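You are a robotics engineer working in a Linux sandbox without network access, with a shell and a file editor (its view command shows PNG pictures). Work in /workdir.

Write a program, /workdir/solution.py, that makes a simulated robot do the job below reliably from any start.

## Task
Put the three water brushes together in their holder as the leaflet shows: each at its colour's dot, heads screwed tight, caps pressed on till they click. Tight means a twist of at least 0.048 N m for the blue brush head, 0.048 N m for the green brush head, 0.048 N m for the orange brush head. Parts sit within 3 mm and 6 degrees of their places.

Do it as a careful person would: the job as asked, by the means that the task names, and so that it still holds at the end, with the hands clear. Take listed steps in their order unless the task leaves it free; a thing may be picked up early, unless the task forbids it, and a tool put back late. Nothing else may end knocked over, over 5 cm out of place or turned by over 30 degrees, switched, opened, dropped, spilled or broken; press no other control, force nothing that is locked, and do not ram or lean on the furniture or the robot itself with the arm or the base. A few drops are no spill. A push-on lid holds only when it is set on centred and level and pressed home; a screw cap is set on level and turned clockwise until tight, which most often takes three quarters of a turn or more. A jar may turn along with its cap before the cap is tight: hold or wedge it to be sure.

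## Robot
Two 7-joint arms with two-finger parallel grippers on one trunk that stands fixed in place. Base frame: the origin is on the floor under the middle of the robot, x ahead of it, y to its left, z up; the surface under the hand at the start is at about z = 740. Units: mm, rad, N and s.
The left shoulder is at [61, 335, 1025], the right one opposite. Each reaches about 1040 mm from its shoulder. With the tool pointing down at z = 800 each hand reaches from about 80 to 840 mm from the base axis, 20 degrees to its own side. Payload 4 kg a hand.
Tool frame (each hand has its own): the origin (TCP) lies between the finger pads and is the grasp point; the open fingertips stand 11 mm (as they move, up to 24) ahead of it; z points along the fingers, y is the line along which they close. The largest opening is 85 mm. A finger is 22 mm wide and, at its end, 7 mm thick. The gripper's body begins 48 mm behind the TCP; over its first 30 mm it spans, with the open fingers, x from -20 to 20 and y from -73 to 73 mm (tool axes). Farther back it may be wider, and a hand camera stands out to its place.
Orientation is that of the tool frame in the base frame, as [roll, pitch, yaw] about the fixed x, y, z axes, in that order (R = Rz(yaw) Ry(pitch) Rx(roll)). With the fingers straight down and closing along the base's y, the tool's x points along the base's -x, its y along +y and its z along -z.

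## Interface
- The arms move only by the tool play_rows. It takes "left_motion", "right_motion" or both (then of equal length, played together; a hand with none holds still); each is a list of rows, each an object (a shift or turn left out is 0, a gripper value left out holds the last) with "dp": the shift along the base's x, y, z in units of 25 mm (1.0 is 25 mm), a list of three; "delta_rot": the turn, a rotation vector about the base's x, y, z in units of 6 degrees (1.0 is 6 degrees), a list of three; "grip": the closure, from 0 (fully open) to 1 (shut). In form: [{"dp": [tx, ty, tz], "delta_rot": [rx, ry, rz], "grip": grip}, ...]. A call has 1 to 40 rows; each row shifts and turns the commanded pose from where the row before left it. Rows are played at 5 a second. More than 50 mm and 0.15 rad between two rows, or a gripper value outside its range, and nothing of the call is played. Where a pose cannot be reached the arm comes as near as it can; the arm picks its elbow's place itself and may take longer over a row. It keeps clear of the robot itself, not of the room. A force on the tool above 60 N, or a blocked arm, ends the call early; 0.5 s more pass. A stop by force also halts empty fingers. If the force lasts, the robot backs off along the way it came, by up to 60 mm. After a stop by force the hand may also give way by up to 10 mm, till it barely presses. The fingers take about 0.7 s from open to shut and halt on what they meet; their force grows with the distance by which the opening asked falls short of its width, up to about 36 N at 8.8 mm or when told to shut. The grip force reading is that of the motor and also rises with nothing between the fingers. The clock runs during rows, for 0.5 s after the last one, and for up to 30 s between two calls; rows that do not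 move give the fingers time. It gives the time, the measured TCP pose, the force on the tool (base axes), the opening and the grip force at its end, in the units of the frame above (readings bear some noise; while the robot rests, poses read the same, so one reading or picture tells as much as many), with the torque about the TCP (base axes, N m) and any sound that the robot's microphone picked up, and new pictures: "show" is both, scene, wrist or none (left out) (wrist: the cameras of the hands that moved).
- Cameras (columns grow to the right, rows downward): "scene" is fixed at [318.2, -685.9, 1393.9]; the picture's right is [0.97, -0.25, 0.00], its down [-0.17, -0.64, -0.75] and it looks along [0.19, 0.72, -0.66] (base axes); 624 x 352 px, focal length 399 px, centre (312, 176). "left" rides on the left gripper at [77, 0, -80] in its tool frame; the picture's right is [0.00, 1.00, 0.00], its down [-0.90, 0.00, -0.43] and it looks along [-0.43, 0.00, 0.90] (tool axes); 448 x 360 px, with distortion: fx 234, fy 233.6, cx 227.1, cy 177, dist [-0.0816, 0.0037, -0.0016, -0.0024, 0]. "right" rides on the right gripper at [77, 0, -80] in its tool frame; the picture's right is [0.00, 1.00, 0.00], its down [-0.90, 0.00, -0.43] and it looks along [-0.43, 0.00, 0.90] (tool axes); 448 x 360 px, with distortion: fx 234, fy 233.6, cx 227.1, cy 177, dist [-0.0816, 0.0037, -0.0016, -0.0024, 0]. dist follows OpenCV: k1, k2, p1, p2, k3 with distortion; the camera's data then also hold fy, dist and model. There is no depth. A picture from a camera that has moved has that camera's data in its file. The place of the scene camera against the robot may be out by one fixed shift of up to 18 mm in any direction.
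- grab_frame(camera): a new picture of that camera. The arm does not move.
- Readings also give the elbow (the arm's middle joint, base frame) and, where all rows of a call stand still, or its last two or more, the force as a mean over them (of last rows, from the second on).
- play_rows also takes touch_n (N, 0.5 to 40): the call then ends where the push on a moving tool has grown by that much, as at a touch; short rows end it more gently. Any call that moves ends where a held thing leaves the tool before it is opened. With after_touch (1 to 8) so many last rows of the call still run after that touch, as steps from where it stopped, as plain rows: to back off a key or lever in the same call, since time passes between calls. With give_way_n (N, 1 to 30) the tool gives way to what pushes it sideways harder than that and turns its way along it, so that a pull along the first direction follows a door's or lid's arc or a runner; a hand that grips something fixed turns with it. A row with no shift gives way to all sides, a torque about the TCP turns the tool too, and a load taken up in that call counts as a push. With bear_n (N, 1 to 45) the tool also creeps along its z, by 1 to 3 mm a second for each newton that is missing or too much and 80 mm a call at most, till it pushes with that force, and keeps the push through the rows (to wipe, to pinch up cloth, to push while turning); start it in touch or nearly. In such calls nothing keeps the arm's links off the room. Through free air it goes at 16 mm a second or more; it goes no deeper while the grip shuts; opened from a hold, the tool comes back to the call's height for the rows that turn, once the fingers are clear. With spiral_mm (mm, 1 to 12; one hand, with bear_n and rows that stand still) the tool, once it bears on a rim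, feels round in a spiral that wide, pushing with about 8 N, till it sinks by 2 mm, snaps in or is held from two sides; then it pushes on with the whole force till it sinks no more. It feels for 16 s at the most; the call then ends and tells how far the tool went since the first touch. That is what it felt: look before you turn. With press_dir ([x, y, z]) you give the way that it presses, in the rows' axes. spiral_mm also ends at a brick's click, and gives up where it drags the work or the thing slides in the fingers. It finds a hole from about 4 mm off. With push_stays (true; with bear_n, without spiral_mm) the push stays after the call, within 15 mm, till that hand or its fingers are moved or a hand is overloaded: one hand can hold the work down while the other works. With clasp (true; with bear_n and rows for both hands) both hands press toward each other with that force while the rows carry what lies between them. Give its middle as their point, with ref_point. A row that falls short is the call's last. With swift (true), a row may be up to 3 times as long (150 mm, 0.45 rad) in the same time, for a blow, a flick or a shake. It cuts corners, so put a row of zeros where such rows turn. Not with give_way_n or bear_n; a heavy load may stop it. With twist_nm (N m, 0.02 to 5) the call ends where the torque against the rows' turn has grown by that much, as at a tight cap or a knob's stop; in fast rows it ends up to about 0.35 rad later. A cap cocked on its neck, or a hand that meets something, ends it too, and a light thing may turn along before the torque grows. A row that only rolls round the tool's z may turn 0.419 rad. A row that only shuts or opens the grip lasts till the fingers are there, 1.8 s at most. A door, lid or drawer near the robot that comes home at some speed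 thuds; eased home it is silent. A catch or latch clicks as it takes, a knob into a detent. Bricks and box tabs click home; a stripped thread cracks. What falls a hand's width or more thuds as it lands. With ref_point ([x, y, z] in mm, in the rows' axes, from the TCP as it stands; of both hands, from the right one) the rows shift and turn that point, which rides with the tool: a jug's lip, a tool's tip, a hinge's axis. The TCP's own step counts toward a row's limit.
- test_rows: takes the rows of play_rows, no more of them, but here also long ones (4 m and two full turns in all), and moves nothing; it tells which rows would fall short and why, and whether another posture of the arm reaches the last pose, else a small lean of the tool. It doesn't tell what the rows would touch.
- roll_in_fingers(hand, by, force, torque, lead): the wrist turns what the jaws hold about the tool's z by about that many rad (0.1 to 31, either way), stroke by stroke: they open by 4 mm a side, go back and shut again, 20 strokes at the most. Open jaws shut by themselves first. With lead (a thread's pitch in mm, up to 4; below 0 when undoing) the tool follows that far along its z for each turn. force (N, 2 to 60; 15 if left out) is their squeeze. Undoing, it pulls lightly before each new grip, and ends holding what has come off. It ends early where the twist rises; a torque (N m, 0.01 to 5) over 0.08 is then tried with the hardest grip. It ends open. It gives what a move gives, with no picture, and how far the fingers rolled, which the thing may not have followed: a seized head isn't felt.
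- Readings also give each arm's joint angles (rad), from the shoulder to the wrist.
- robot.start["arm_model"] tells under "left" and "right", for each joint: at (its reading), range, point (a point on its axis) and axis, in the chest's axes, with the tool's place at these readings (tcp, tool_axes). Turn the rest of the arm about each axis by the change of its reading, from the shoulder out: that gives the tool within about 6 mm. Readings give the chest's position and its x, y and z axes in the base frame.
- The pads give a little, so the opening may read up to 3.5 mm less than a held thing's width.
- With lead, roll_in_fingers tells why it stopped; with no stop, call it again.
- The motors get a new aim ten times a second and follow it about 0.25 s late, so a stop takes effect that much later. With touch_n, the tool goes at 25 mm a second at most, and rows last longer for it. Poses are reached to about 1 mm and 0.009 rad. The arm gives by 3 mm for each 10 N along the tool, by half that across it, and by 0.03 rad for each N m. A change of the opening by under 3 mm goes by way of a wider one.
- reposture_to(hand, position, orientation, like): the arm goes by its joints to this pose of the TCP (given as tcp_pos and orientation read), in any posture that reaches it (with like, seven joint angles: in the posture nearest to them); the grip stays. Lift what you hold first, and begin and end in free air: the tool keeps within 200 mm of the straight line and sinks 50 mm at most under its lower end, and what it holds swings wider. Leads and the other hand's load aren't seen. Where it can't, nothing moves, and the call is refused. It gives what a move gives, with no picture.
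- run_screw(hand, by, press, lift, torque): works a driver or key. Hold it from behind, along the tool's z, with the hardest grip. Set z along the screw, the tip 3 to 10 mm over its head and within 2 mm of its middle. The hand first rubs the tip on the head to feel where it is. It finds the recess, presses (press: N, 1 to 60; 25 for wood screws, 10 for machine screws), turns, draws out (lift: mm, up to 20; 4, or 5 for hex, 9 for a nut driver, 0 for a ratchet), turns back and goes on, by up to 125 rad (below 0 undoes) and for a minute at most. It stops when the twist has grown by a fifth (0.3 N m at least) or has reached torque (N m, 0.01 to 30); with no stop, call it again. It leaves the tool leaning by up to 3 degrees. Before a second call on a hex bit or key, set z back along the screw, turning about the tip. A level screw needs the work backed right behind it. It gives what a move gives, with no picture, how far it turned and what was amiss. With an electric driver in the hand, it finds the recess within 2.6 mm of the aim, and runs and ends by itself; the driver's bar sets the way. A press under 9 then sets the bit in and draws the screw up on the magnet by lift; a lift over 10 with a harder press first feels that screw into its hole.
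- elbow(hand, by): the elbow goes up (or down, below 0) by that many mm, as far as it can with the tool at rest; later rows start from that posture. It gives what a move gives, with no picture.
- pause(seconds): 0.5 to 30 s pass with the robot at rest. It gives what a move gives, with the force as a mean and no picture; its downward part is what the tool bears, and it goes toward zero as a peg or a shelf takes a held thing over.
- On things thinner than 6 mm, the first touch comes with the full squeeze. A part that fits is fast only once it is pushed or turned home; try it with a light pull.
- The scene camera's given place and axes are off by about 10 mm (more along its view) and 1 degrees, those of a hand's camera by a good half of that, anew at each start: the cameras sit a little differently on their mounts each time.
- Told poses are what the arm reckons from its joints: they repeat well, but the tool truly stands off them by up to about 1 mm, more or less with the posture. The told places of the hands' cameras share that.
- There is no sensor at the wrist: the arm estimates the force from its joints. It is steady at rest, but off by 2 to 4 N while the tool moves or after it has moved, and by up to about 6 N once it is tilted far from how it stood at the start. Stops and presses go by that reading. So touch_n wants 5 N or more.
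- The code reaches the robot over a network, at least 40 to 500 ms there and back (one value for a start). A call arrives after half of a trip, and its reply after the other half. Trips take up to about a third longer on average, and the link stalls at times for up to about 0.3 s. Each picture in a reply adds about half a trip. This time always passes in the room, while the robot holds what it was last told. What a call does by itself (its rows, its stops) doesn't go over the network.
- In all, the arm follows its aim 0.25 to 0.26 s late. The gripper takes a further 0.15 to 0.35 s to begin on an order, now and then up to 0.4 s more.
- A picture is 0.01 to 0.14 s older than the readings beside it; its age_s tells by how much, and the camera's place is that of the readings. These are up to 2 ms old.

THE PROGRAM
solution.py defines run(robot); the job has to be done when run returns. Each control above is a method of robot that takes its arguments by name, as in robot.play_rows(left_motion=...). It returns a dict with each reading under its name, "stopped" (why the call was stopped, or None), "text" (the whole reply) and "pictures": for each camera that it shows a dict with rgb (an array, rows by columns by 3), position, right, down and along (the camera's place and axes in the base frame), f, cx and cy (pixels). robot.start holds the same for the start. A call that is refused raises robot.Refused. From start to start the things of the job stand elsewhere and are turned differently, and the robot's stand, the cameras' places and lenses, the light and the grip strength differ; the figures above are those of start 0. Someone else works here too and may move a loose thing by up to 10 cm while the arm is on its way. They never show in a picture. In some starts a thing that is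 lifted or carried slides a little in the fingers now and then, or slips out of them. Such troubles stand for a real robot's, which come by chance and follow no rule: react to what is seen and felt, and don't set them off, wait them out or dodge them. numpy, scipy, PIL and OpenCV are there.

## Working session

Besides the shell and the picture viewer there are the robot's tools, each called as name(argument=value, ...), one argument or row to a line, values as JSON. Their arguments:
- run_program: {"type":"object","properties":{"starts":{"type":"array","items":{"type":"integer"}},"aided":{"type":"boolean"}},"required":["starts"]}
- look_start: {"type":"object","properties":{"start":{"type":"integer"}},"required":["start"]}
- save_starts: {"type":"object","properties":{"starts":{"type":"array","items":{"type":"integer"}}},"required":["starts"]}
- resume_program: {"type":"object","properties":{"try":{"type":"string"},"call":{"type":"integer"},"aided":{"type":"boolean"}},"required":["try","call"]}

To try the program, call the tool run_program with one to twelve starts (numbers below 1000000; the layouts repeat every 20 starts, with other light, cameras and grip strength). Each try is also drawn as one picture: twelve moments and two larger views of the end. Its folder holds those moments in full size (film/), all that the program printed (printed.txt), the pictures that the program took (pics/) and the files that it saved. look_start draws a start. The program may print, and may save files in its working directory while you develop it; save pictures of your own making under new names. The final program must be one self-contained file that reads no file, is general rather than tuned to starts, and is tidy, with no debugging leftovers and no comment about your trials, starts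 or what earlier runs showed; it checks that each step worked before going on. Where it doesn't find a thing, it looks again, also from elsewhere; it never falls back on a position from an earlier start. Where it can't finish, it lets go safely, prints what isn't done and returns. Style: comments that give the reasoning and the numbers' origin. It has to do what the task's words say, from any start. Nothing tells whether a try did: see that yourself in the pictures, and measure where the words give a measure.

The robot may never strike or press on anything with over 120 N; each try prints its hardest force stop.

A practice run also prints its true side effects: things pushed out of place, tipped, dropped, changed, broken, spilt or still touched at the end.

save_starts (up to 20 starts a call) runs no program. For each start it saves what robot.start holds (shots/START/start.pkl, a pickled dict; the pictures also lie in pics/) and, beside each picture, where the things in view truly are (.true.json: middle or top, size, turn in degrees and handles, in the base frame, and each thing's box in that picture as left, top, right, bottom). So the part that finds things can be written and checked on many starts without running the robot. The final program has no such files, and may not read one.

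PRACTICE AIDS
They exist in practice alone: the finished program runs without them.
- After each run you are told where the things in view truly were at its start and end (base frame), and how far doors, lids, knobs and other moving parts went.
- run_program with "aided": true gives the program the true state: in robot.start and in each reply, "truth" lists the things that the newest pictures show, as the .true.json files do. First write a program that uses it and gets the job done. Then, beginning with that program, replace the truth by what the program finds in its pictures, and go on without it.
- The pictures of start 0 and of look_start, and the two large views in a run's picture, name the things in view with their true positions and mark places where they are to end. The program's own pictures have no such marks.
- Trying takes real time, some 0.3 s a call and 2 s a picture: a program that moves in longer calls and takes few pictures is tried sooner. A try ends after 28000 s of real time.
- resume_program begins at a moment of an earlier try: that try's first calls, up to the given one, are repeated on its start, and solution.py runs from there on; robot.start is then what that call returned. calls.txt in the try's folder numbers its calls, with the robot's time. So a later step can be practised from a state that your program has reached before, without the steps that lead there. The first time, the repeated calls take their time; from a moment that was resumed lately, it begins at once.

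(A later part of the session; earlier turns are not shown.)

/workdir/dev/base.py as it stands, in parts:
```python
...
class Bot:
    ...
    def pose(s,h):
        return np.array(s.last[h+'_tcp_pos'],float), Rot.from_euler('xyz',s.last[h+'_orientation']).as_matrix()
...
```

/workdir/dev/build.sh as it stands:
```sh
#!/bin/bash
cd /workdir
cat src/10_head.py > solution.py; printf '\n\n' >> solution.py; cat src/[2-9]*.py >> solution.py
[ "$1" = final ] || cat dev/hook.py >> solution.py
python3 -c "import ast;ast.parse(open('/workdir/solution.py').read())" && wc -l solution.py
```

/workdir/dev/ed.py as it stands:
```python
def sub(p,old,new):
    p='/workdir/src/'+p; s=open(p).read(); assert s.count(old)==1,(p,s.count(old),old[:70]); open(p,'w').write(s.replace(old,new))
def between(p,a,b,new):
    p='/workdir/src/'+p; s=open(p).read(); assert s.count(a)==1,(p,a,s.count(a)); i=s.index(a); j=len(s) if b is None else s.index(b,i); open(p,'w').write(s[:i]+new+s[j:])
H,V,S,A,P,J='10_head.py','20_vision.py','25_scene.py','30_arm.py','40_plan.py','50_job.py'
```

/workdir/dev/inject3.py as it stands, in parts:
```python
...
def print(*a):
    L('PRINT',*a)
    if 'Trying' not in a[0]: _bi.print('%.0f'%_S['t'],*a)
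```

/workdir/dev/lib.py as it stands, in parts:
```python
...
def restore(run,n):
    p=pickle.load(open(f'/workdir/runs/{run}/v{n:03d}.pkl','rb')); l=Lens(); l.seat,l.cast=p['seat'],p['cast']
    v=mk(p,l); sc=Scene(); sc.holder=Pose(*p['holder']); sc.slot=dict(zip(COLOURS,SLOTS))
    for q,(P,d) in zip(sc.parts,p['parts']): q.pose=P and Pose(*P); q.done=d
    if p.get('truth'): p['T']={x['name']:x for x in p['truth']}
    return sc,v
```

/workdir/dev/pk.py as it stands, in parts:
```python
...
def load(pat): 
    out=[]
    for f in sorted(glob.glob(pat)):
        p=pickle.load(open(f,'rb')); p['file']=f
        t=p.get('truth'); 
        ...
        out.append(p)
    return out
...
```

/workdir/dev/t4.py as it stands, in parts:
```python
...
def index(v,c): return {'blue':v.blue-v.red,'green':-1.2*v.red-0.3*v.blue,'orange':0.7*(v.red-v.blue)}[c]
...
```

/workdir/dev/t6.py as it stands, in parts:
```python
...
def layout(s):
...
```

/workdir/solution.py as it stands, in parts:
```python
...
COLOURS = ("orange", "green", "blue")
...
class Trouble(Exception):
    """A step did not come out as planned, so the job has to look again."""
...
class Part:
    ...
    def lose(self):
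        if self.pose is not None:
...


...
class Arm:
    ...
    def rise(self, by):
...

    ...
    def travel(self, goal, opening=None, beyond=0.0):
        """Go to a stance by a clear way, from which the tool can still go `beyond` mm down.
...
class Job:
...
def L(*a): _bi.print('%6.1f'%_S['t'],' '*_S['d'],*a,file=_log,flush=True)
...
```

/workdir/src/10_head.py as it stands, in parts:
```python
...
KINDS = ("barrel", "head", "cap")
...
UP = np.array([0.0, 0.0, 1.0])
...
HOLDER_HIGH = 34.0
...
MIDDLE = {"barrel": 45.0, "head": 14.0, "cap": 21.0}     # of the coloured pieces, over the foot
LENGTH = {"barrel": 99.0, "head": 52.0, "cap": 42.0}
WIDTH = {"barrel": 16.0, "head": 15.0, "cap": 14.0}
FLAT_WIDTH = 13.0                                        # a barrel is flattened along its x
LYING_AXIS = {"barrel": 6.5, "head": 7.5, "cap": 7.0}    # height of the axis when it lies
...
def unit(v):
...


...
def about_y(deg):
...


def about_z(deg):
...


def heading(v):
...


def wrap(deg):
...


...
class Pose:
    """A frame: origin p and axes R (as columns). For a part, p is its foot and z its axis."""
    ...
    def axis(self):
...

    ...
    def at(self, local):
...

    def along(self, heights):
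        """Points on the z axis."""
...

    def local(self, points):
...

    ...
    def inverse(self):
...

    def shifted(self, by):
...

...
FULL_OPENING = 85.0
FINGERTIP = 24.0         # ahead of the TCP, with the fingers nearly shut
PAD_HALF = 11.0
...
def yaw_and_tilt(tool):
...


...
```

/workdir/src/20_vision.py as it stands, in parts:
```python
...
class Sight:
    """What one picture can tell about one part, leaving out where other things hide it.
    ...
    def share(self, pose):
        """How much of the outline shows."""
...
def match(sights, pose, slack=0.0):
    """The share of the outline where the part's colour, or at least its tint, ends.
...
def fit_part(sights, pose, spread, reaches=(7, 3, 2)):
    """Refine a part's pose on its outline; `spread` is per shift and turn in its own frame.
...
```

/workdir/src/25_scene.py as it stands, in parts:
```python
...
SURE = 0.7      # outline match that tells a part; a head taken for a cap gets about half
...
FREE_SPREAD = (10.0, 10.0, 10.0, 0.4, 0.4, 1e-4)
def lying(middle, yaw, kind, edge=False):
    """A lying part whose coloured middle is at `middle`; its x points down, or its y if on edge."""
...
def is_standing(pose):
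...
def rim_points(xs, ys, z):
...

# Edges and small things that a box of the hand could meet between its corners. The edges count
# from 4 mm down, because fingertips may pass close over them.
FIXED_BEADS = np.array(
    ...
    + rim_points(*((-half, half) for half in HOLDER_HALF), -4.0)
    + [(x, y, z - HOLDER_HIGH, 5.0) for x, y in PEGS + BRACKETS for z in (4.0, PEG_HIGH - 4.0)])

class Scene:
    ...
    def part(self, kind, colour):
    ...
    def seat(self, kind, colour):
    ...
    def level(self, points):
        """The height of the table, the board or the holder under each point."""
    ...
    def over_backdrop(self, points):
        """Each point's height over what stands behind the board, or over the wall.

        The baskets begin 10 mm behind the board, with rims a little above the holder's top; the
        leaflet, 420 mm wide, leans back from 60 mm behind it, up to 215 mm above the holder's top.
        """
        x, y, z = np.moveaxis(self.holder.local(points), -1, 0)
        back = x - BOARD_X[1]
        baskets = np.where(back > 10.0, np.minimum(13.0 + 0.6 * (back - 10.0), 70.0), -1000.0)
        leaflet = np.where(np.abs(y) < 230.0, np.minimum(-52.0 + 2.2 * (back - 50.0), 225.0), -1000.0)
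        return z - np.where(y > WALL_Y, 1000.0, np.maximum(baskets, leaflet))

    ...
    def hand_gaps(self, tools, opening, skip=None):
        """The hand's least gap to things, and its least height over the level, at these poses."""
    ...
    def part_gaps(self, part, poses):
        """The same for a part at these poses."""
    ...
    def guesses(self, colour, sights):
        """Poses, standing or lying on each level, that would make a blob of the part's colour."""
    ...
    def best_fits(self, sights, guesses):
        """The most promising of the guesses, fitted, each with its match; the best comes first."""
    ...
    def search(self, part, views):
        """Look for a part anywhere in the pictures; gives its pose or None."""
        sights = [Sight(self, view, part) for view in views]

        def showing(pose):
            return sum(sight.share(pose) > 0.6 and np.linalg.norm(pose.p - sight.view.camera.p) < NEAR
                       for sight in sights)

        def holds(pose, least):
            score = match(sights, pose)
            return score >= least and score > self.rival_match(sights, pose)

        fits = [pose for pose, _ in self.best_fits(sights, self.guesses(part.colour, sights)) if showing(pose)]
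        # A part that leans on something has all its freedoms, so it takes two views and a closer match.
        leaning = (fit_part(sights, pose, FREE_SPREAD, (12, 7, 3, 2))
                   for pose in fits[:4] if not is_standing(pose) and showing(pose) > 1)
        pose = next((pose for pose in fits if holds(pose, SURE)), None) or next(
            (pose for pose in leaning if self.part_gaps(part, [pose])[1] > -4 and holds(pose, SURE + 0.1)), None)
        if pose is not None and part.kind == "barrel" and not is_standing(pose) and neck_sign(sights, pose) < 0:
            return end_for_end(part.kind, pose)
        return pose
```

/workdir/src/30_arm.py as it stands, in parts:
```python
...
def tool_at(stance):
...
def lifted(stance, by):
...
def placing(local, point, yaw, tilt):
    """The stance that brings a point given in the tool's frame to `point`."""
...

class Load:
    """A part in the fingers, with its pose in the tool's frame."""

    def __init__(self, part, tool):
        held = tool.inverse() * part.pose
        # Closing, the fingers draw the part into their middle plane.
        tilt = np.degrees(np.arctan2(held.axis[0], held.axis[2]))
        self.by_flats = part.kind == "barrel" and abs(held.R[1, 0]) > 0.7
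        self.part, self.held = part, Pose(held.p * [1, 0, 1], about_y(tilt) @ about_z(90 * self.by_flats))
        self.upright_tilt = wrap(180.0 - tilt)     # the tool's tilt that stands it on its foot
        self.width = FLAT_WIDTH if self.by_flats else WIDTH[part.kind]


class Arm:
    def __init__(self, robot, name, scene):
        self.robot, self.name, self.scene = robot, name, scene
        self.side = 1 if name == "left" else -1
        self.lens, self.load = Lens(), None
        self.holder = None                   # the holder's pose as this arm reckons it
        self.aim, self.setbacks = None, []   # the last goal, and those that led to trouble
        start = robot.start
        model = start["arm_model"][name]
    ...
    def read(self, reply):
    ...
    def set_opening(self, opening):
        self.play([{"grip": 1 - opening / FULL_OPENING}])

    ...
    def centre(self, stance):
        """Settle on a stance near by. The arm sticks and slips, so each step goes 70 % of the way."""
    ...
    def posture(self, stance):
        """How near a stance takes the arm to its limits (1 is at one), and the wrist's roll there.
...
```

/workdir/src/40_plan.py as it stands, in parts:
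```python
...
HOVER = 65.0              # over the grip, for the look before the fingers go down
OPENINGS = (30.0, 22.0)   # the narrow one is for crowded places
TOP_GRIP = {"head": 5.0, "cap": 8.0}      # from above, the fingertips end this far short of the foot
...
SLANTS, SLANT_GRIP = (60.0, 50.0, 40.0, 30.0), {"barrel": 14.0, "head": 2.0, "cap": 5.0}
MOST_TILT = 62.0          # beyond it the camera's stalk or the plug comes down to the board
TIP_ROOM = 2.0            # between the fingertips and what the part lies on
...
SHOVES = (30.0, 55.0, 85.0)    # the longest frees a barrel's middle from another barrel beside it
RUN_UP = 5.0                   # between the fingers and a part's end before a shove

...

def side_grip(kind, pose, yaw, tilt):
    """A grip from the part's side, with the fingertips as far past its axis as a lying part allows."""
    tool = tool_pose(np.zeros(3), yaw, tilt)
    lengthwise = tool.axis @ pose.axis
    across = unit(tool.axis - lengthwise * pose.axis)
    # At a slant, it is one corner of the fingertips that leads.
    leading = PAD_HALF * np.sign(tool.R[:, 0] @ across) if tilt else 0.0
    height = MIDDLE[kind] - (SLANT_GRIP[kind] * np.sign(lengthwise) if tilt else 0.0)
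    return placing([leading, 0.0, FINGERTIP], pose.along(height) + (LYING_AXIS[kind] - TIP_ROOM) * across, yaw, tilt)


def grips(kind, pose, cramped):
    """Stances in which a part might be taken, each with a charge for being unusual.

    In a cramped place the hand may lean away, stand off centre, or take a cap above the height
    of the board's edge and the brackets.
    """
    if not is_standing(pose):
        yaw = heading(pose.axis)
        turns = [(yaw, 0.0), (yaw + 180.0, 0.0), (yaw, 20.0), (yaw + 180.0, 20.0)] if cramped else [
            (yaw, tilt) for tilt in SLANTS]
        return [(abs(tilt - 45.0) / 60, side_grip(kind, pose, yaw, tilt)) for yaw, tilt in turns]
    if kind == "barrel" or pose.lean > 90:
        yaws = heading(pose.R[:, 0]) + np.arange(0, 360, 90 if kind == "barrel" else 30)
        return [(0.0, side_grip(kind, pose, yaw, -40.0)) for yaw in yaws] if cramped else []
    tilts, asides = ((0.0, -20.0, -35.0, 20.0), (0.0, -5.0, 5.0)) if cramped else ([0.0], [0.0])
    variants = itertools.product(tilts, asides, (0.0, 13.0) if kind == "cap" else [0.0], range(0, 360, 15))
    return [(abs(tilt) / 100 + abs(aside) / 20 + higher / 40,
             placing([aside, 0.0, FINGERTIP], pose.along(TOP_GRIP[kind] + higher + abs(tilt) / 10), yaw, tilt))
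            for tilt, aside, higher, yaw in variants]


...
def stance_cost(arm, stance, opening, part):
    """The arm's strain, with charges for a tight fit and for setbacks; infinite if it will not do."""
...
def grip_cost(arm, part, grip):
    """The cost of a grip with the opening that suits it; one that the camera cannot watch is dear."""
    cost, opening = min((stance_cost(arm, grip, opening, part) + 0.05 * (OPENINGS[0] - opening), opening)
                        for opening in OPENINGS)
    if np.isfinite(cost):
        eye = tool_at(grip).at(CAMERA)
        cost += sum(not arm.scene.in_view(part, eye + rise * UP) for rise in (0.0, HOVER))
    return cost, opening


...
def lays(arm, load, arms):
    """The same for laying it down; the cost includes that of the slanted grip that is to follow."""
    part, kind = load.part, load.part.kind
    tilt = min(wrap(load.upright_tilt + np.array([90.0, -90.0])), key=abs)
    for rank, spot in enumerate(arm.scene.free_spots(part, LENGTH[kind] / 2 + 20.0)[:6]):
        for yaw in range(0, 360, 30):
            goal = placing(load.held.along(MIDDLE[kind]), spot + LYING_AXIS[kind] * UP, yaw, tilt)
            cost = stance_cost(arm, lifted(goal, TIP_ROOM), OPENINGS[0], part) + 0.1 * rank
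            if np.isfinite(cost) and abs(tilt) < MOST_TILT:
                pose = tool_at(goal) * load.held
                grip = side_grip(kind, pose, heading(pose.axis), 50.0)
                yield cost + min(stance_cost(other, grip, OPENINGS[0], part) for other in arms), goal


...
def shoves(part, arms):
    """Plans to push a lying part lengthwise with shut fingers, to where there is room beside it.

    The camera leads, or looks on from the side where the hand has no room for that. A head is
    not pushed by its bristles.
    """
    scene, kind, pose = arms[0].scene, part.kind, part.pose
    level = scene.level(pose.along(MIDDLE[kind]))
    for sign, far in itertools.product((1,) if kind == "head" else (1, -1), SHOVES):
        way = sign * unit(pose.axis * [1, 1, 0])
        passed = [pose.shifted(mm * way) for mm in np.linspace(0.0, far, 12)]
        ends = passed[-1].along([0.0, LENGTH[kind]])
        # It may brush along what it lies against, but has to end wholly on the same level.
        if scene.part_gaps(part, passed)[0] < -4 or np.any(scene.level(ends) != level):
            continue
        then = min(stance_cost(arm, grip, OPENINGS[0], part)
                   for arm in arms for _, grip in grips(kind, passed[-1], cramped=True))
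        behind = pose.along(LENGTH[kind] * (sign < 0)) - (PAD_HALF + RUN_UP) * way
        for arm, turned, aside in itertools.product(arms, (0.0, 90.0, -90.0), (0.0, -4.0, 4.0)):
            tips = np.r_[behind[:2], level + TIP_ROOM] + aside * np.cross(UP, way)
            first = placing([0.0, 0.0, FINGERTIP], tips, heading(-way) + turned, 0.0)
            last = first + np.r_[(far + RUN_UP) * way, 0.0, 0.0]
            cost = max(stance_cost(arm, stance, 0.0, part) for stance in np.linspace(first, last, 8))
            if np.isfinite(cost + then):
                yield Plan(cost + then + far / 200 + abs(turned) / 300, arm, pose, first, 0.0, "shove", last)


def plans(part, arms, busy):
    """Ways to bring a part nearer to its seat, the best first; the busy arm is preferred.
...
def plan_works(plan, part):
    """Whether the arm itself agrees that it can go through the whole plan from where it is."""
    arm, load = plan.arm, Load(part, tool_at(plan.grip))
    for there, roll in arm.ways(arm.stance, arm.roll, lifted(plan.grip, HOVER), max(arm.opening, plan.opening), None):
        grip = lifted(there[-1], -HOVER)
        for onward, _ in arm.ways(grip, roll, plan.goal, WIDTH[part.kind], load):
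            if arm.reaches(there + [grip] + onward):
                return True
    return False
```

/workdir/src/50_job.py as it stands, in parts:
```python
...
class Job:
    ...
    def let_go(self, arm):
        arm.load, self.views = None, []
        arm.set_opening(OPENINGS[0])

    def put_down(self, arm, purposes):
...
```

```bash
cd /workdir; rm -rf /tmp/src_020; cp -r src /tmp/src_020; grep -E "PRINT|SEARCH orange barrel" runs/019_start95/log.txt | sed 's/  */ /g' | sed -n '2,8p' | cut -c1-170; cat > /tmp/e.py <<'E'
exec(open('/workdir/dev/ed.py').read())
sub(S,'''    + [(x, y, z - HOLDER_HIGH, 5.0)''','''    + [(x, side * y, z, 5.0) for x, y, z, _ in rim_points((158.0, 206.0), (232.0, 280.0), 8.0) for side in (-1, 1)]
    + [(x, y, z - HOLDER_HIGH, 5.0)''')
sub(S,'''# Edges and small things that a box of the hand could meet between its corners. The edges count
# from 4 mm down, because fingertips may pass close over them.''','''# What a box of the hand could meet between its corners: the edges of board and holder (from 4 mm
# down, because fingertips may pass close over them), the baskets' inner corners, pegs and brackets.''')
sub(S,'''        The baskets begin 10 mm behind the board, with rims a little above the holder's top; the
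        leaflet, 420 mm wide, leans back from 60 mm behind it, up to 215 mm above the holder's top.
''','''        The leaflet, 420 mm wide, leans back from 60 mm behind the board, up to 215 mm above the
        holder's top. The baskets on its two sides begin 10 mm behind it, with rims 8 mm above that top.
''')
sub(S,'''np.where(back > 10.0, np.minimum(13.0 + 0.6 * (back - 10.0), 70.0), -1000.0)''','''np.where((back > 10.0) & (np.abs(y) > 222.0), np.minimum(7.0 + 0.6 * back, 70.0), -1000.0)''')
between(A,'''class Load:''','''class Arm:''','''class Load:
    """A part in the fingers, with its pose in the tool's frame and the tilts that stand or lay it."""

    def __init__(self, part, tool):
        self.part, held = part, tool.inverse() * part.pose
        self.by_flats = part.kind == "barrel" and abs(held.R[1, 0]) > 0.7
        if abs(held.axis[1]) > 0.7:                # from end to end, so that it can only be laid down again
            self.held, self.width = held, LENGTH[part.kind]
            self.upright_tilt, self.lying_tilt = np.inf, yaw_and_tilt(tool)[1]
        else:                                      # closing, the fingers draw it into their middle plane
            tilt = np.degrees(np.arctan2(held.axis[0], held.axis[2]))
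            self.held = Pose(held.p * [1, 0, 1], about_y(tilt) @ about_z(90 * self.by_flats))
            self.width = FLAT_WIDTH if self.by_flats else WIDTH[part.kind]
            self.upright_tilt = wrap(180.0 - tilt)
            self.lying_tilt = min(wrap(self.upright_tilt + np.array([90.0, -90.0])), key=abs)


''')
sub(P,'''def side_grip(kind''','''def openings(width):
    return np.add(OPENINGS, max(0.0, width - WIDTH["barrel"]))


def side_grip(kind''')
sub(P,'''# the narrow one is for crowded places''','''# for a barrel or less; the narrow one is for crowded places''')
sub(P,'''def grips(kind, pose, cramped):''','''def end_grip(pose, yaw, tilt):
    """A grip on a lying cap's two ends, which needs no room beside it."""
    depth = LYING_AXIS["cap"] - TIP_ROOM - PAD_HALF * abs(np.sin(np.radians(tilt)))
    return placing([0.0, 0.0, FINGERTIP], pose.along(MIDDLE["cap"]) - depth * UP, yaw, tilt)


def grips(kind, pose, cramped):''')
sub(P,'''        return [(abs(tilt - 45.0) / 60, side_grip(kind, pose, yaw, tilt)) for yaw, tilt in turns]
''','''        ends = itertools.product((yaw - 90.0, yaw + 90.0), (0.0, -15.0, 15.0)) if cramped and kind == "cap" else []
        return ([(abs(tilt - 45.0) / 60, side_grip(kind, pose, yaw, tilt)) for yaw, tilt in turns]
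                + [(1.0, end_grip(pose, yaw, tilt)) for yaw, tilt in ends])
''')
sub(P,'''    cost, opening = min((stance_cost(arm, grip, opening, part) + 0.05 * (OPENINGS[0] - opening), opening)
                        for opening in OPENINGS)
''','''    cost, opening = min((stance_cost(arm, grip, opening, part) + charge, opening)
                        for opening, charge in zip(openings(Load(part, tool_at(grip)).width), (0.0, 0.4)))
''')
sub(P,'''    part, kind = load.part, load.part.kind
    tilt = min(wrap(load.upright_tilt + np.array([90.0, -90.0])), key=abs)
''','''    part, kind, tilt = load.part, load.part.kind, load.lying_tilt
''')
sub(P,'''cost = stance_cost(arm, lifted(goal, TIP_ROOM), OPENINGS[0], part) + 0.1 * rank''','''cost = stance_cost(arm, lifted(goal, TIP_ROOM), openings(load.width)[0], part) + 0.1 * rank''')
sub(P,'''plan.goal, WIDTH[part.kind], load)''','''plan.goal, load.width, load)''')
sub(P,'''        then = min(stance_cost(arm, grip, OPENINGS[0], part)
                   for arm in arms for _, grip in grips(kind, passed[-1], cramped=True))
''','''        then = min(stance_cost(arm, grip, openings(Load(part, tool_at(grip)).width)[0], part)
                   for arm in arms for _, grip in grips(kind, passed[-1], cramped=True))
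''')
sub(J,'''        arm.set_opening(OPENINGS[0])
''','''        arm.set_opening(min(FULL_OPENING, openings(arm.opening)[0]))
''')
sub(A,'''[{"grip": 1 - opening / FULL_OPENING}]''','''[{"grip": float(1 - opening / FULL_OPENING)}]''')
E
python3 /tmp/e.py && dev/build.sh && cat > dev/t26.py <<'E'
exec(open('/workdir/dev/t6.py').read().split("if __name__")[0])
np.set_printoptions(precision=1)
for run,ns,name,s in (('020_start103',(47,48),'orange cap',3),('019_start82',(115,116),'blue cap',2),('019_start95',(118,119,120),'orange barrel',15)):
    sc,v=restore(run,ns[-1]); j=layout(s); j.scene=sc
    for a in j.arms: a.scene=sc
    p=[q for q in sc.parts if q.name==name][0]; p.pose=None
    p.pose=sc.search(p,[restore(run,n)[1] for n in ns])
    if p.pose is None: print(run,'not found'); continue
    print(run,sc.holder.local(p.pose.along([0,LENGTH[p.kind]])).ravel(),p.pose.lean)
    for pl in itertools.islice(plans(p,j.arms,j.arms[1]),3): print(' ',round(pl.cost,2),pl.arm.name,pl.purpose,pl.grip,pl.opening,pl.goal,plan_works(pl,p))
E
python3 dev/t26.py
```

```text
 171.0 PRINT Trying again: the orange barrel slipped out of the fingers.
 176.8 SEARCH orange barrel [v20,v21] None ([736.0, -54.0, 762.0], -77.0, 77, 744.0)
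 180.2 SEARCH orange barrel [v20,v21,v22] (array([741.5, -54.3, 746.2]), 90, '0.85') ([736.0, -54.0, 762.0], -77.0, 77, 744.0)
 187.3 PRINT Trying again: no grip on the orange barrel was found.
 198.7 SEARCH orange barrel [v23,v24] (array([738.3, -55.3, 746.2]), 90, '0.94') ([736.0, -54.0, 762.0], -77.0, 77, 744.0)
 209.0 PRINT Trying again: no grip on the orange barrel was found.
 220.5 SEARCH orange barrel [v25,v26] None ([736.0, -54.0, 762.0], -77.0, 77, 744.0)
1971 solution.py
020_start103 [ 178.  -210.2  -45.   164.6 -170.4  -45. ] 90.00006146065368
019_start82 [199.4  51.9 -45.  157.5  49.3 -45. ] 89.99983975642493
  2.35 right lay [ 705.6   21.7  768.5 -175.8   30. ] 30.0 [596.3 186.8 786.5 210.   30. ] True
  2.42 right lay [ 705.6   21.7  768.5 -175.8   30. ] 30.0 [595.3 190.5 786.5 180.   30. ] True
  2.83 left lay [ 705.6   21.7  768.5 -175.8   30. ] 30.0 [595.3 190.5 786.5 180.   30. ] True
019_start95 [202.5  38.9 -45.5 107.6  10.5 -45.5] 89.9997121831119
```

```bash
cd /workdir; cat > /tmp/e.py <<'E'
exec(open('/workdir/dev/ed.py').read())
between(P,'def end_grip(','def grips(kind','''def tips_down(point, yaw, tilt):
    """The stance that has the lowest edge of the fingertips just over a point on a level."""
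    return placing([-PAD_HALF * np.sign(tilt), 0.0, FINGERTIP], point + TIP_ROOM * UP, yaw, tilt)


''')
sub(P,'''        ends = itertools.product((yaw - 90.0, yaw + 90.0), (0.0, -15.0, 15.0)) if cramped and kind == "cap" else []
''','''        ends = itertools.product((yaw - 90.0, yaw + 90.0), LEANS) if cramped and kind == "cap" else []
        under = pose.along(MIDDLE[kind]) - LYING_AXIS[kind] * UP
''')
sub(P,'''end_grip(pose, yaw, tilt)) for''','''tips_down(under, yaw, tilt)) for''')
sub(P,'''    In a cramped place the hand may lean away, stand off centre, or take a cap above the height
    of the board's edge and the brackets.
''','''    In a cramped place the hand may lean away or stand off centre. It may also take a standing cap
    above the height of the board's edge and the brackets, and a lying one by its two ends.
''')
sub(P,'''RUN_UP = 5.0 ''','''LEANS = (0.0, 30.0, 45.0)      # tilts that take the hand away from something tall beside a part
RUN_UP = 5.0 ''')
sub(P,'''        for arm, turned, aside in itertools.product(arms, (0.0, 90.0, -90.0), (0.0, -4.0, 4.0)):
            tips = np.r_[behind[:2], level + TIP_ROOM] + aside * np.cross(UP, way)
            first = placing([0.0, 0.0, FINGERTIP], tips, heading(-way) + turned, 0.0)
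''','''        hands = [(0.0, 0.0), *itertools.product((90.0, -90.0), LEANS)]
        for arm, (turned, tilt), aside in itertools.product(arms, hands, (0.0, -4.0, 4.0)):
            first = tips_down(np.r_[behind[:2], level] + aside * np.cross(UP, way), heading(-way) + turned, tilt)
''')
sub(P,'''abs(turned) / 300, arm''','''(abs(turned) + tilt) / 300, arm''')
sub(S,'''        fits = [pose for pose, _ in self.best_fits(sights, self.guesses(part.colour, sights)) if showing(pose)]
''','''        def is_sunk(pose):
            return not is_standing(pose) and self.part_gaps(part, [pose])[1] < -4

        fits = [pose for pose, _ in self.best_fits(sights, self.guesses(part.colour, sights)) if showing(pose)]
''')
sub(S,'''        pose = next((pose for pose in fits if holds(pose, SURE)), None) or next(
            (pose for pose in leaning if self.part_gaps(part, [pose])[1] > -4 and holds(pose, SURE + 0.1)), None)
''','''        pose = (next((pose for pose in fits if not is_sunk(pose) and holds(pose, SURE)), None)
                or next((pose for pose in leaning if not is_sunk(pose) and holds(pose, SURE + 0.1)), None))
''')
E
python3 /tmp/e.py && dev/build.sh && sed -i 's/(118,119,120)/(20,21,22,23)/' dev/t26.py && time python3 dev/t26.py
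```

```text
1975 solution.py
020_start103 [ 178.  -210.2  -45.   164.6 -170.4  -45. ] 90.00006146065368
019_start82 [199.4  51.9 -45.  157.5  49.3 -45. ] 89.99983975642493
  2.35 right lay [ 705.6   21.7  768.5 -175.8   30. ] 30.0 [596.3 186.8 786.5 210.   30. ] True
  2.42 right lay [ 705.6   21.7  768.5 -175.8   30. ] 30.0 [595.3 190.5 786.5 180.   30. ] True
  2.83 left lay [ 705.6   21.7  768.5 -175.8   30. ] 30.0 [595.3 190.5 786.5 180.   30. ] True
019_start95 not found
real	0m4.109s
user	0m3.968s
sys	0m0.157s
```

```bash
cd /workdir; cat > dev/t27.py <<'E'
exec(open('/workdir/dev/t6.py').read().split("if __name__")[0])
np.set_printoptions(precision=1)
sc,v=restore('020_start103',48); j=layout(3); j.scene=sc
for a in j.arms: a.scene=sc
p=[q for q in sc.parts if q.name=='orange cap'][0]; p.pose=sc.search(p,[restore('020_start103',47)[1],v]); pose=p.pose
arm=j.arms[1]
for c,g in grips('cap',pose,True): print(g[3:],np.round(sc.hand_gaps([tool_at(g)],50 if c==1 else 22,p),1),round(arm.posture(g)[0],2))
way=unit(pose.axis*[1,1,0]); level=sc.level(pose.p)
for far in SHOVES:
    passed=[pose.shifted(mm*way) for mm in np.linspace(0,far,12)]; print(far,sc.part_gaps(p,passed),sc.holder.local(passed[-1].along([0,42])).ravel())
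behind=pose.p-16*way
for turned,tilt in [(0,0),*itertools.product((90,-90),LEANS)]:
    g=tips_down(np.r_[behind[:2],level],heading(-way)+turned,tilt); print(turned,tilt,np.round(sc.hand_gaps([tool_at(g)],0,p),1),round(arm.posture(g)[0],2))
sc,v=restore('019_start95',23); p=sc.parts[0]; p.pose=None
for ns in ((20,21,22),(22,23),(23,24),(25,26)):
  sg=[Sight(sc,restore('019_start95',n)[1],p) for n in ns]
  for pose,m in sc.best_fits(sg,sc.guesses('orange',sg))[:2]:
    f=fit_part(sg,pose,FREE_SPREAD,(12,7,3,2)); print(ns,round(m,2),round(match(sg,f),2),f.along(49.5),round(f.lean),np.round(sc.part_gaps(p,[f]),1),[round(s.share(f),1) for s in sg])
E
python3 dev/t27.py
```

```text
[108.3   0. ] [-51.2   2. ] 0.16
[288.3   0. ] [-51.2   2. ] 0.16
[108.3  20. ] [-30.5   2. ] 0.18
[288.3  20. ] [-71.3   2. ] 0.27
[18.3  0. ] [-72.4   2. ] 0.61
[18.3 30. ] [-109.7    2. ] 1.35
[18.3 45. ] [-194.5    2. ] 1.9
[198.3   0. ] [-89.6   2. ] 0.16
[198.3  30. ] [-78.1   2. ] 0.2
[198.3  45. ] [-78.2   2. ] 0.35
30.0 (np.float64(10.227853558638092), np.float64(-0.5004967114571173)) [ 168.4 -181.8  -45.   155.  -142.   -45. ]
55.0 (np.float64(3.3479835958955846), np.float64(-0.5004967114571173)) [ 160.4 -158.1  -45.   147.  -118.3  -45. ]
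85.0 (np.float64(-0.18212544905173544), np.float64(-18.500496711457117)) [ 150.8 -129.7  -45.   137.4  -89.9  -45. ]
0 0 [-89.6   2. ] 0.18
90 0.0 [-90.7   2. ] 0.67
90 30.0 [-135.7    2. ] 1.37
90 45.0 [-200.8    2. ] 1.92
-90 0.0 [-115.6    2. ] 0.18
-90 30.0 [-84.4   2. ] 0.2
-90 45.0 [-84.4   2. ] 0.33
(20, 21, 22) 0.85 0.96 [733.9 -54.9 762.5] 77 [ 3.1 -0.9] [np.float64(1.0), np.float64(1.0), np.float64(1.0)]
(20, 21, 22) 0.85 0.96 [734.  -54.9 762.4] 77 [ 3.1 -1. ] [np.float64(1.0), np.float64(1.0), np.float64(1.0)]
(22, 23) 0.79 0.96 [733.2 -55.1 762.9] 77 [ 3.5 -0.5] [np.float64(1.0), np.float64(1.0)]
(22, 23) 0.6 0.96 [733.6 -55.  762.5] 77 [ 3.2 -0.9] [np.float64(1.0), np.float64(1.0)]
(23, 24) 0.94 0.96 [735.8 -54.8 759.5] 78 [-2.6 -2.3] [np.float64(1.0), np.float64(1.0)]
(23, 24) 0.47 0.46 [715.8 -57.5 804.8] 11 [-1.9  2. ] [np.float64(1.0), np.float64(1.0)]
(25, 26) 0.93 0.95 [737.4 -54.3 757.6] 78 [-7.8 -4.3] [np.float64(1.0), np.float64(1.0)]
(25, 26) 0.48 0.49 [712.8 -58.3 805.8] 8 [-0.4 -5.5] [np.float64(1.0), np.float64(1.0)]
```

```bash
cd /workdir; cat > /tmp/e.py <<'E'
exec(open('/workdir/dev/ed.py').read())
sub(S,'''(np.abs(y) > 222.0)''','''(np.abs(y) > 230.0)''')
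E
python3 /tmp/e.py; cat > dev/t28.py <<'E'
exec(open('/workdir/dev/t6.py').read().split("if __name__")[0])
import collections
from multiprocessing import Pool
def job(a):
    zone,kind,i=a; rng=np.random.default_rng(i); j=layout(i%20); sc=j.scene
    for q in sc.parts:
        if KINDS.index(q.kind)<KINDS.index(kind) or (q.kind==kind and q.colour=='orange'): q.pose=sc.seat(q.kind,q.colour); q.done=True
    p=sc.part(kind,'green')
    for _ in range(3000):
        x,y=(rng.uniform(147,195),rng.uniform(-215,215)) if zone=='strip' else (rng.choice([-1,1])*rng.uniform(35,62),rng.uniform(-100,100))
        m=sc.holder.at([x,y,0]); m[2]=sc.level(m)+LYING_AXIS[kind]; pose=lying(m,rng.uniform(0,360),kind)
        g,h=sc.part_gaps(p,[pose]); e=sc.holder.local(pose.along([0,LENGTH[kind]]))
        if h>-1 and g>-1 and (e[:,0].min()>146 and e[:,0].max()<198 if zone=='strip' else np.abs(e[:,0]).min()>33): break
    else: return zone,kind,'-'
    p.pose=pose
    pl=next((pl for pl in plans(p,j.arms,j.arms[kind!='barrel']) if plan_works(pl,p)),None)
    return zone,kind,'none' if pl is None else 'ends' if pl.opening>40 else pl.purpose if pl.purpose=='shove' else 'side'
with Pool(8) as P: r=collections.Counter(P.map(job,[(z,k,i) for z in ('strip','wall') for k in KINDS for i in range(40)]))
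for z in ('strip','wall'):
    for k in KINDS: print(z,k,{c[2]:n for c,n in r.items() if c[:2]==(z,k)})
E
nproc; time OMP_NUM_THREADS=1 python3 dev/t28.py
```

```text
2
strip barrel {'-': 40}
strip head {'none': 37, 'side': 3}
strip cap {'side': 10, 'none': 25, 'ends': 5}
wall barrel {'-': 40}
wall head {'none': 25, 'side': 12, 'shove': 3}
wall cap {'none': 21, 'side': 10, 'ends': 7, 'shove': 2}
real	2m8.173s
user	4m11.891s
sys	0m0.435s
```

```bash
cd /workdir; cat > /tmp/e.py <<'E'
exec(open('/workdir/dev/ed.py').read())
between(A,'''class Load:''','''class Arm:''','''class Load:
    """A part in the fingers, with its pose in the tool's frame and the tilts that stand or lay it.

    `span` is what the open fingers have to clear, `width` what they come to rest on.
    """

    def __init__(self, part, tool):
        self.part, held = part, tool.inverse() * part.pose
        self.by_flats = part.kind == "barrel" and abs(held.R[1, 0]) > 0.7
        skew = np.arcsin(min(1.0, abs(held.axis[1])))
        if skew > np.pi / 4:             # taken by its two ends, it can only be laid down again
            self.held, self.width, self.span = held, LENGTH[part.kind], LENGTH[part.kind]
            self.upright_tilt, self.lying_tilt = np.inf, yaw_and_tilt(tool)[1]
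            return
        # Closing, the fingers turn and draw the part into their middle plane.
        tilt, middle = np.degrees(np.arctan2(held.axis[0], held.axis[2])), MIDDLE[part.kind]
        axes = about_y(tilt) @ about_z(90 * self.by_flats)
        self.held = Pose(held.along(middle) * [1, 0, 1] - middle * axes[:, 2], axes)
        self.width = FLAT_WIDTH if self.by_flats else WIDTH[part.kind]
        self.span = self.width / np.cos(skew) + 2 * PAD_HALF * np.tan(skew)
        self.upright_tilt = wrap(180.0 - tilt)
        self.lying_tilt = min(wrap(self.upright_tilt + np.array([90.0, -90.0])), key=abs)


''')
sub(P,'''def openings(width):
    return np.add(OPENINGS, max(0.0, width - WIDTH["barrel"]))
''','''def openings(span):
    return np.add(OPENINGS, max(0.0, span - WIDTH["barrel"]))
''')
sub(P,'''openings(Load(part, tool_at(grip)).width), (0.0''','''openings(Load(part, tool_at(grip)).span), (0.0''')
between(P,'''def grips(kind, pose, cramped):''','''    if kind == "barrel" or pose.lean > 90:''','''def grips(kind, pose, cramped):
    """Stances in which a part might be taken, each with a charge for being unusual.

    In a cramped place the hand may lean away, stand off centre or askew. It may also take a standing
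    cap above the height of the board's edge and the brackets, and a lying one by its two ends.
    """
    if not is_standing(pose):
        yaw, under = heading(pose.axis), pose.along(MIDDLE[kind]) - LYING_AXIS[kind] * UP
        sides = itertools.product((0.0, 180.0), SKEWS, (0.0, 20.0)) if cramped else [(0.0, 0.0, t) for t in SLANTS]
        ends = itertools.product((90.0, -90.0), LEANS) if cramped and kind == "cap" else []
        return ([(abs(tilt - 45.0) / 60 + abs(skew) / 40, side_grip(kind, pose, yaw + about + skew, tilt))
                 for about, skew, tilt in sides]
                + [(1.0, tips_down(under, yaw + about, tilt)) for about, tilt in ends])
''')
sub(P,'''MOST_TILT = 62.0 ''','''SKEWS = (0.0, -20.0, 20.0, -40.0, 40.0)    # askew by more, the pads' edges would miss a cap's sides
LEANS = (0.0, 30.0, 45.0)                  # tilts that take the hand away from something tall
MOST_TILT = 62.0 ''')
sub(P,'''LEANS = (0.0, 30.0, 45.0)      # tilts that take the hand away from something tall beside a part
''','')
sub(P,'''        then = min(stance_cost(arm, grip, openings(Load(part, tool_at(grip)).width)[0], part)
                   for arm in arms for _, grip in grips(kind, passed[-1], cramped=True))
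''','''        moved = copy.copy(part)
        moved.pose = passed[-1]
        then = min(stance_cost(arm, grip, openings(Load(moved, tool_at(grip)).span)[0], part)
                   for arm in arms for _, grip in grips(kind, moved.pose, cramped=True))
''')
E
python3 /tmp/e.py; sed -i "s/return zone,kind,'none' if pl is None else .*/return zone,kind,'none' if pl is None else 'shove%d'%pl.grip[4] if pl.purpose=='shove' else 'ends' if Load(p,tool_at(pl.grip)).width>40 else 'skew' if Load(p,tool_at(pl.grip)).span>17 else 'side'/; s/for k in KINDS for i/for k in KINDS[1:] for i/; s/Pool(8)/Pool(2)/" dev/t28.py; time OMP_NUM_THREADS=1 python3 dev/t28.py
```

```text
strip barrel {}
strip head {'none': 31, 'skew': 7, 'side': 2}
strip cap {'side': 6, 'none': 18, 'skew': 11, 'ends': 5}
wall barrel {}
wall head {'none': 22, 'side': 11, 'shove30': 1, 'skew': 4, 'shove45': 2}
wall cap {'skew': 9, 'side': 10, 'none': 14, 'ends': 5, 'shove30': 1, 'shove45': 1}
real	1m10.109s
user	2m13.274s
sys	0m0.258s
```

```bash
cd /workdir; python3 - <<'E'
s=open('dev/t28.py').read()
s=s.replace("    return zone,kind,'none'","""    if pl is None and i<24:
        b=max(((min(sc.hand_gaps([tool_at(g)],openings(Load(p,tool_at(g)).span)[1],p)),round(wrap(g[3]-heading(pose.axis))),round(g[4]),round(min(a.posture(g)[0] for a in j.arms),1)) for c,g in grips(kind,pose,True)))
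        print(zone,kind,round(x),round(y),round(heading(pose.axis)),'hx',round(sc.holder.p[0]),'best',round(b[0],1),*b[1:],flush=True)
    return zone,kind,'none'""").replace("range(40)","range(24)").replace("KINDS[1:]","KINDS[2:]")
open('dev/t29.py','w').write(s)
E
OMP_NUM_THREADS=1 python3 dev/t29.py
```

```text
strip cap 172 194 52 hx 485 best -4.9 -180 20 0.1
strip cap 160 -87 -67 hx 535 best 0.3 -140 20 0.1
strip cap 163 210 115 hx 485 best -32.4 140 0 0.2
strip cap 167 -196 18 hx 435 best -18.1 90 30 0.2
strip cap 159 192 68 hx 535 best 0.3 140 20 0.0
strip cap 176 -214 -32 hx 485 best -67.5 140 20 0.1
strip cap 187 -60 -107 hx 535 best -23.8 -90 45 0.0
strip cap 175 109 -62 hx 435 best -5.1 -90 45 0.0
strip cap 180 136 124 hx 585 best -15.3 -140 0 1.2
strip cap 179 -97 50 hx 435 best -6.2 -40 0 0.3
strip cap 167 183 99 hx 535 best -16.9 90 45 0.0
strip cap 184 46 -104 hx 485 best -16.7 -90 45 0.2
wall cap -51 46 68 hx 535 best -12.8 90 0 0.0
strip cap 180 61 46 hx 485 best -8.2 -40 0 0.5
wall cap 51 -25 -71 hx 435 best -8.5 0 20 0.0
wall cap 59 55 81 hx 535 best 2.0 -90 30 1.3
wall cap -43 21 -80 hx 485 best -16.4 -90 45 0.5
wall cap 49 -73 -112 hx 435 best -8.5 -90 30 0.2
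wall cap 52 10 -86 hx 535 best 0.3 90 30 1.2
wall cap 54 -69 -111 hx 535 best -8.0 90 0 0.2
wall cap 54 -10 -130 hx 535 best -4.3 140 20 0.9
wall cap -52 -74 41 hx 485 best -7.0 140 20 0.0
strip barrel {}
strip head {}
strip cap {'side': 3, 'none': 13, 'skew': 6, 'ends': 2}
wall barrel {}
wall head {}
wall cap {'skew': 6, 'side': 5, 'none': 9, 'ends': 3, 'shove30': 1}
```

```bash
cd /workdir; cat > /tmp/e.py <<'E'
exec(open('/workdir/dev/ed.py').read())
sub(S,'''        pose = (next((pose for pose in fits if not is_sunk(pose) and holds(pose, SURE)), None)
                or next((pose for pose in leaning if not is_sunk(pose) and holds(pose, SURE + 0.1)), None))
''','''        pose = next((pose for pose in fits if holds(pose, SURE)), None)
        if pose is None or is_sunk(pose):
            pose = next((pose for pose in leaning if not is_sunk(pose) and holds(pose, SURE + 0.1)), pose)
''')
E
python3 /tmp/e.py; cat > dev/inject3.py <<'E'

# ============================ dev: parts let fall in awkward places
_I={'rng':None,'drop':set()}
_run0=run
def run(robot):
    rng=_I['rng']=np.random.default_rng(int(abs(robot.start['left_tcp_pos'][0])*10))
    _I['drop']={f'{c} {k}' for k,p in zip(KINDS,(0.25,0.3,1)) for c in COLOURS if rng.random()<p}
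    _run0(robot)
_set_on=Job.set_on
def _so(self,arm):
    part=arm.load.part; rng=_I['rng']; sc=self.scene
    if part.name in _I['drop']:
        _I['drop'].discard(part.name); strip=part.kind!='barrel' and rng.random()<0.55
        for _ in range(600):
            x,y=(rng.uniform(158,175),rng.uniform(-170,170)) if strip else (rng.choice([-1,1])*rng.uniform(45,58),rng.uniform(-70,70))
            m=sc.holder.at([x,y,0]); m[2]=sc.level(m)+rng.uniform(28,50)
            tilt=arm.load.lying_tilt if part.kind=='barrel' else arm.load.upright_tilt+rng.choice([-35,35])
            g=placing(arm.load.held.along(MIDDLE[part.kind]),m,rng.uniform(0,360),tilt)
            if stance_cost(arm,g,34,part)<1.3 and sc.part_gaps(part,[tool_at(g)*arm.load.held])[0]>4 and arm.travel(g):
                L('INJECT drop',part.name,round(x),round(y))
                self.robot.play_rows(**{arm.name+'_motion':[{'grip':0.6}]})
                arm.load=None; part.lose(); arm.rise(60)
                raise Trouble('slipped')
    return _set_on(self,arm)
Job.set_on=_so
def print(*a):
    L('PRINT',*a)
    if 'Trying' not in a[0]: _bi.print('%.0f'%_S['t'],*a)
E
dev/build.sh && cat dev/inject3.py >> solution.py; python3 dev/t6.py | grep -cE "NONE|!"
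```

```text
1985 solution.py
0
```

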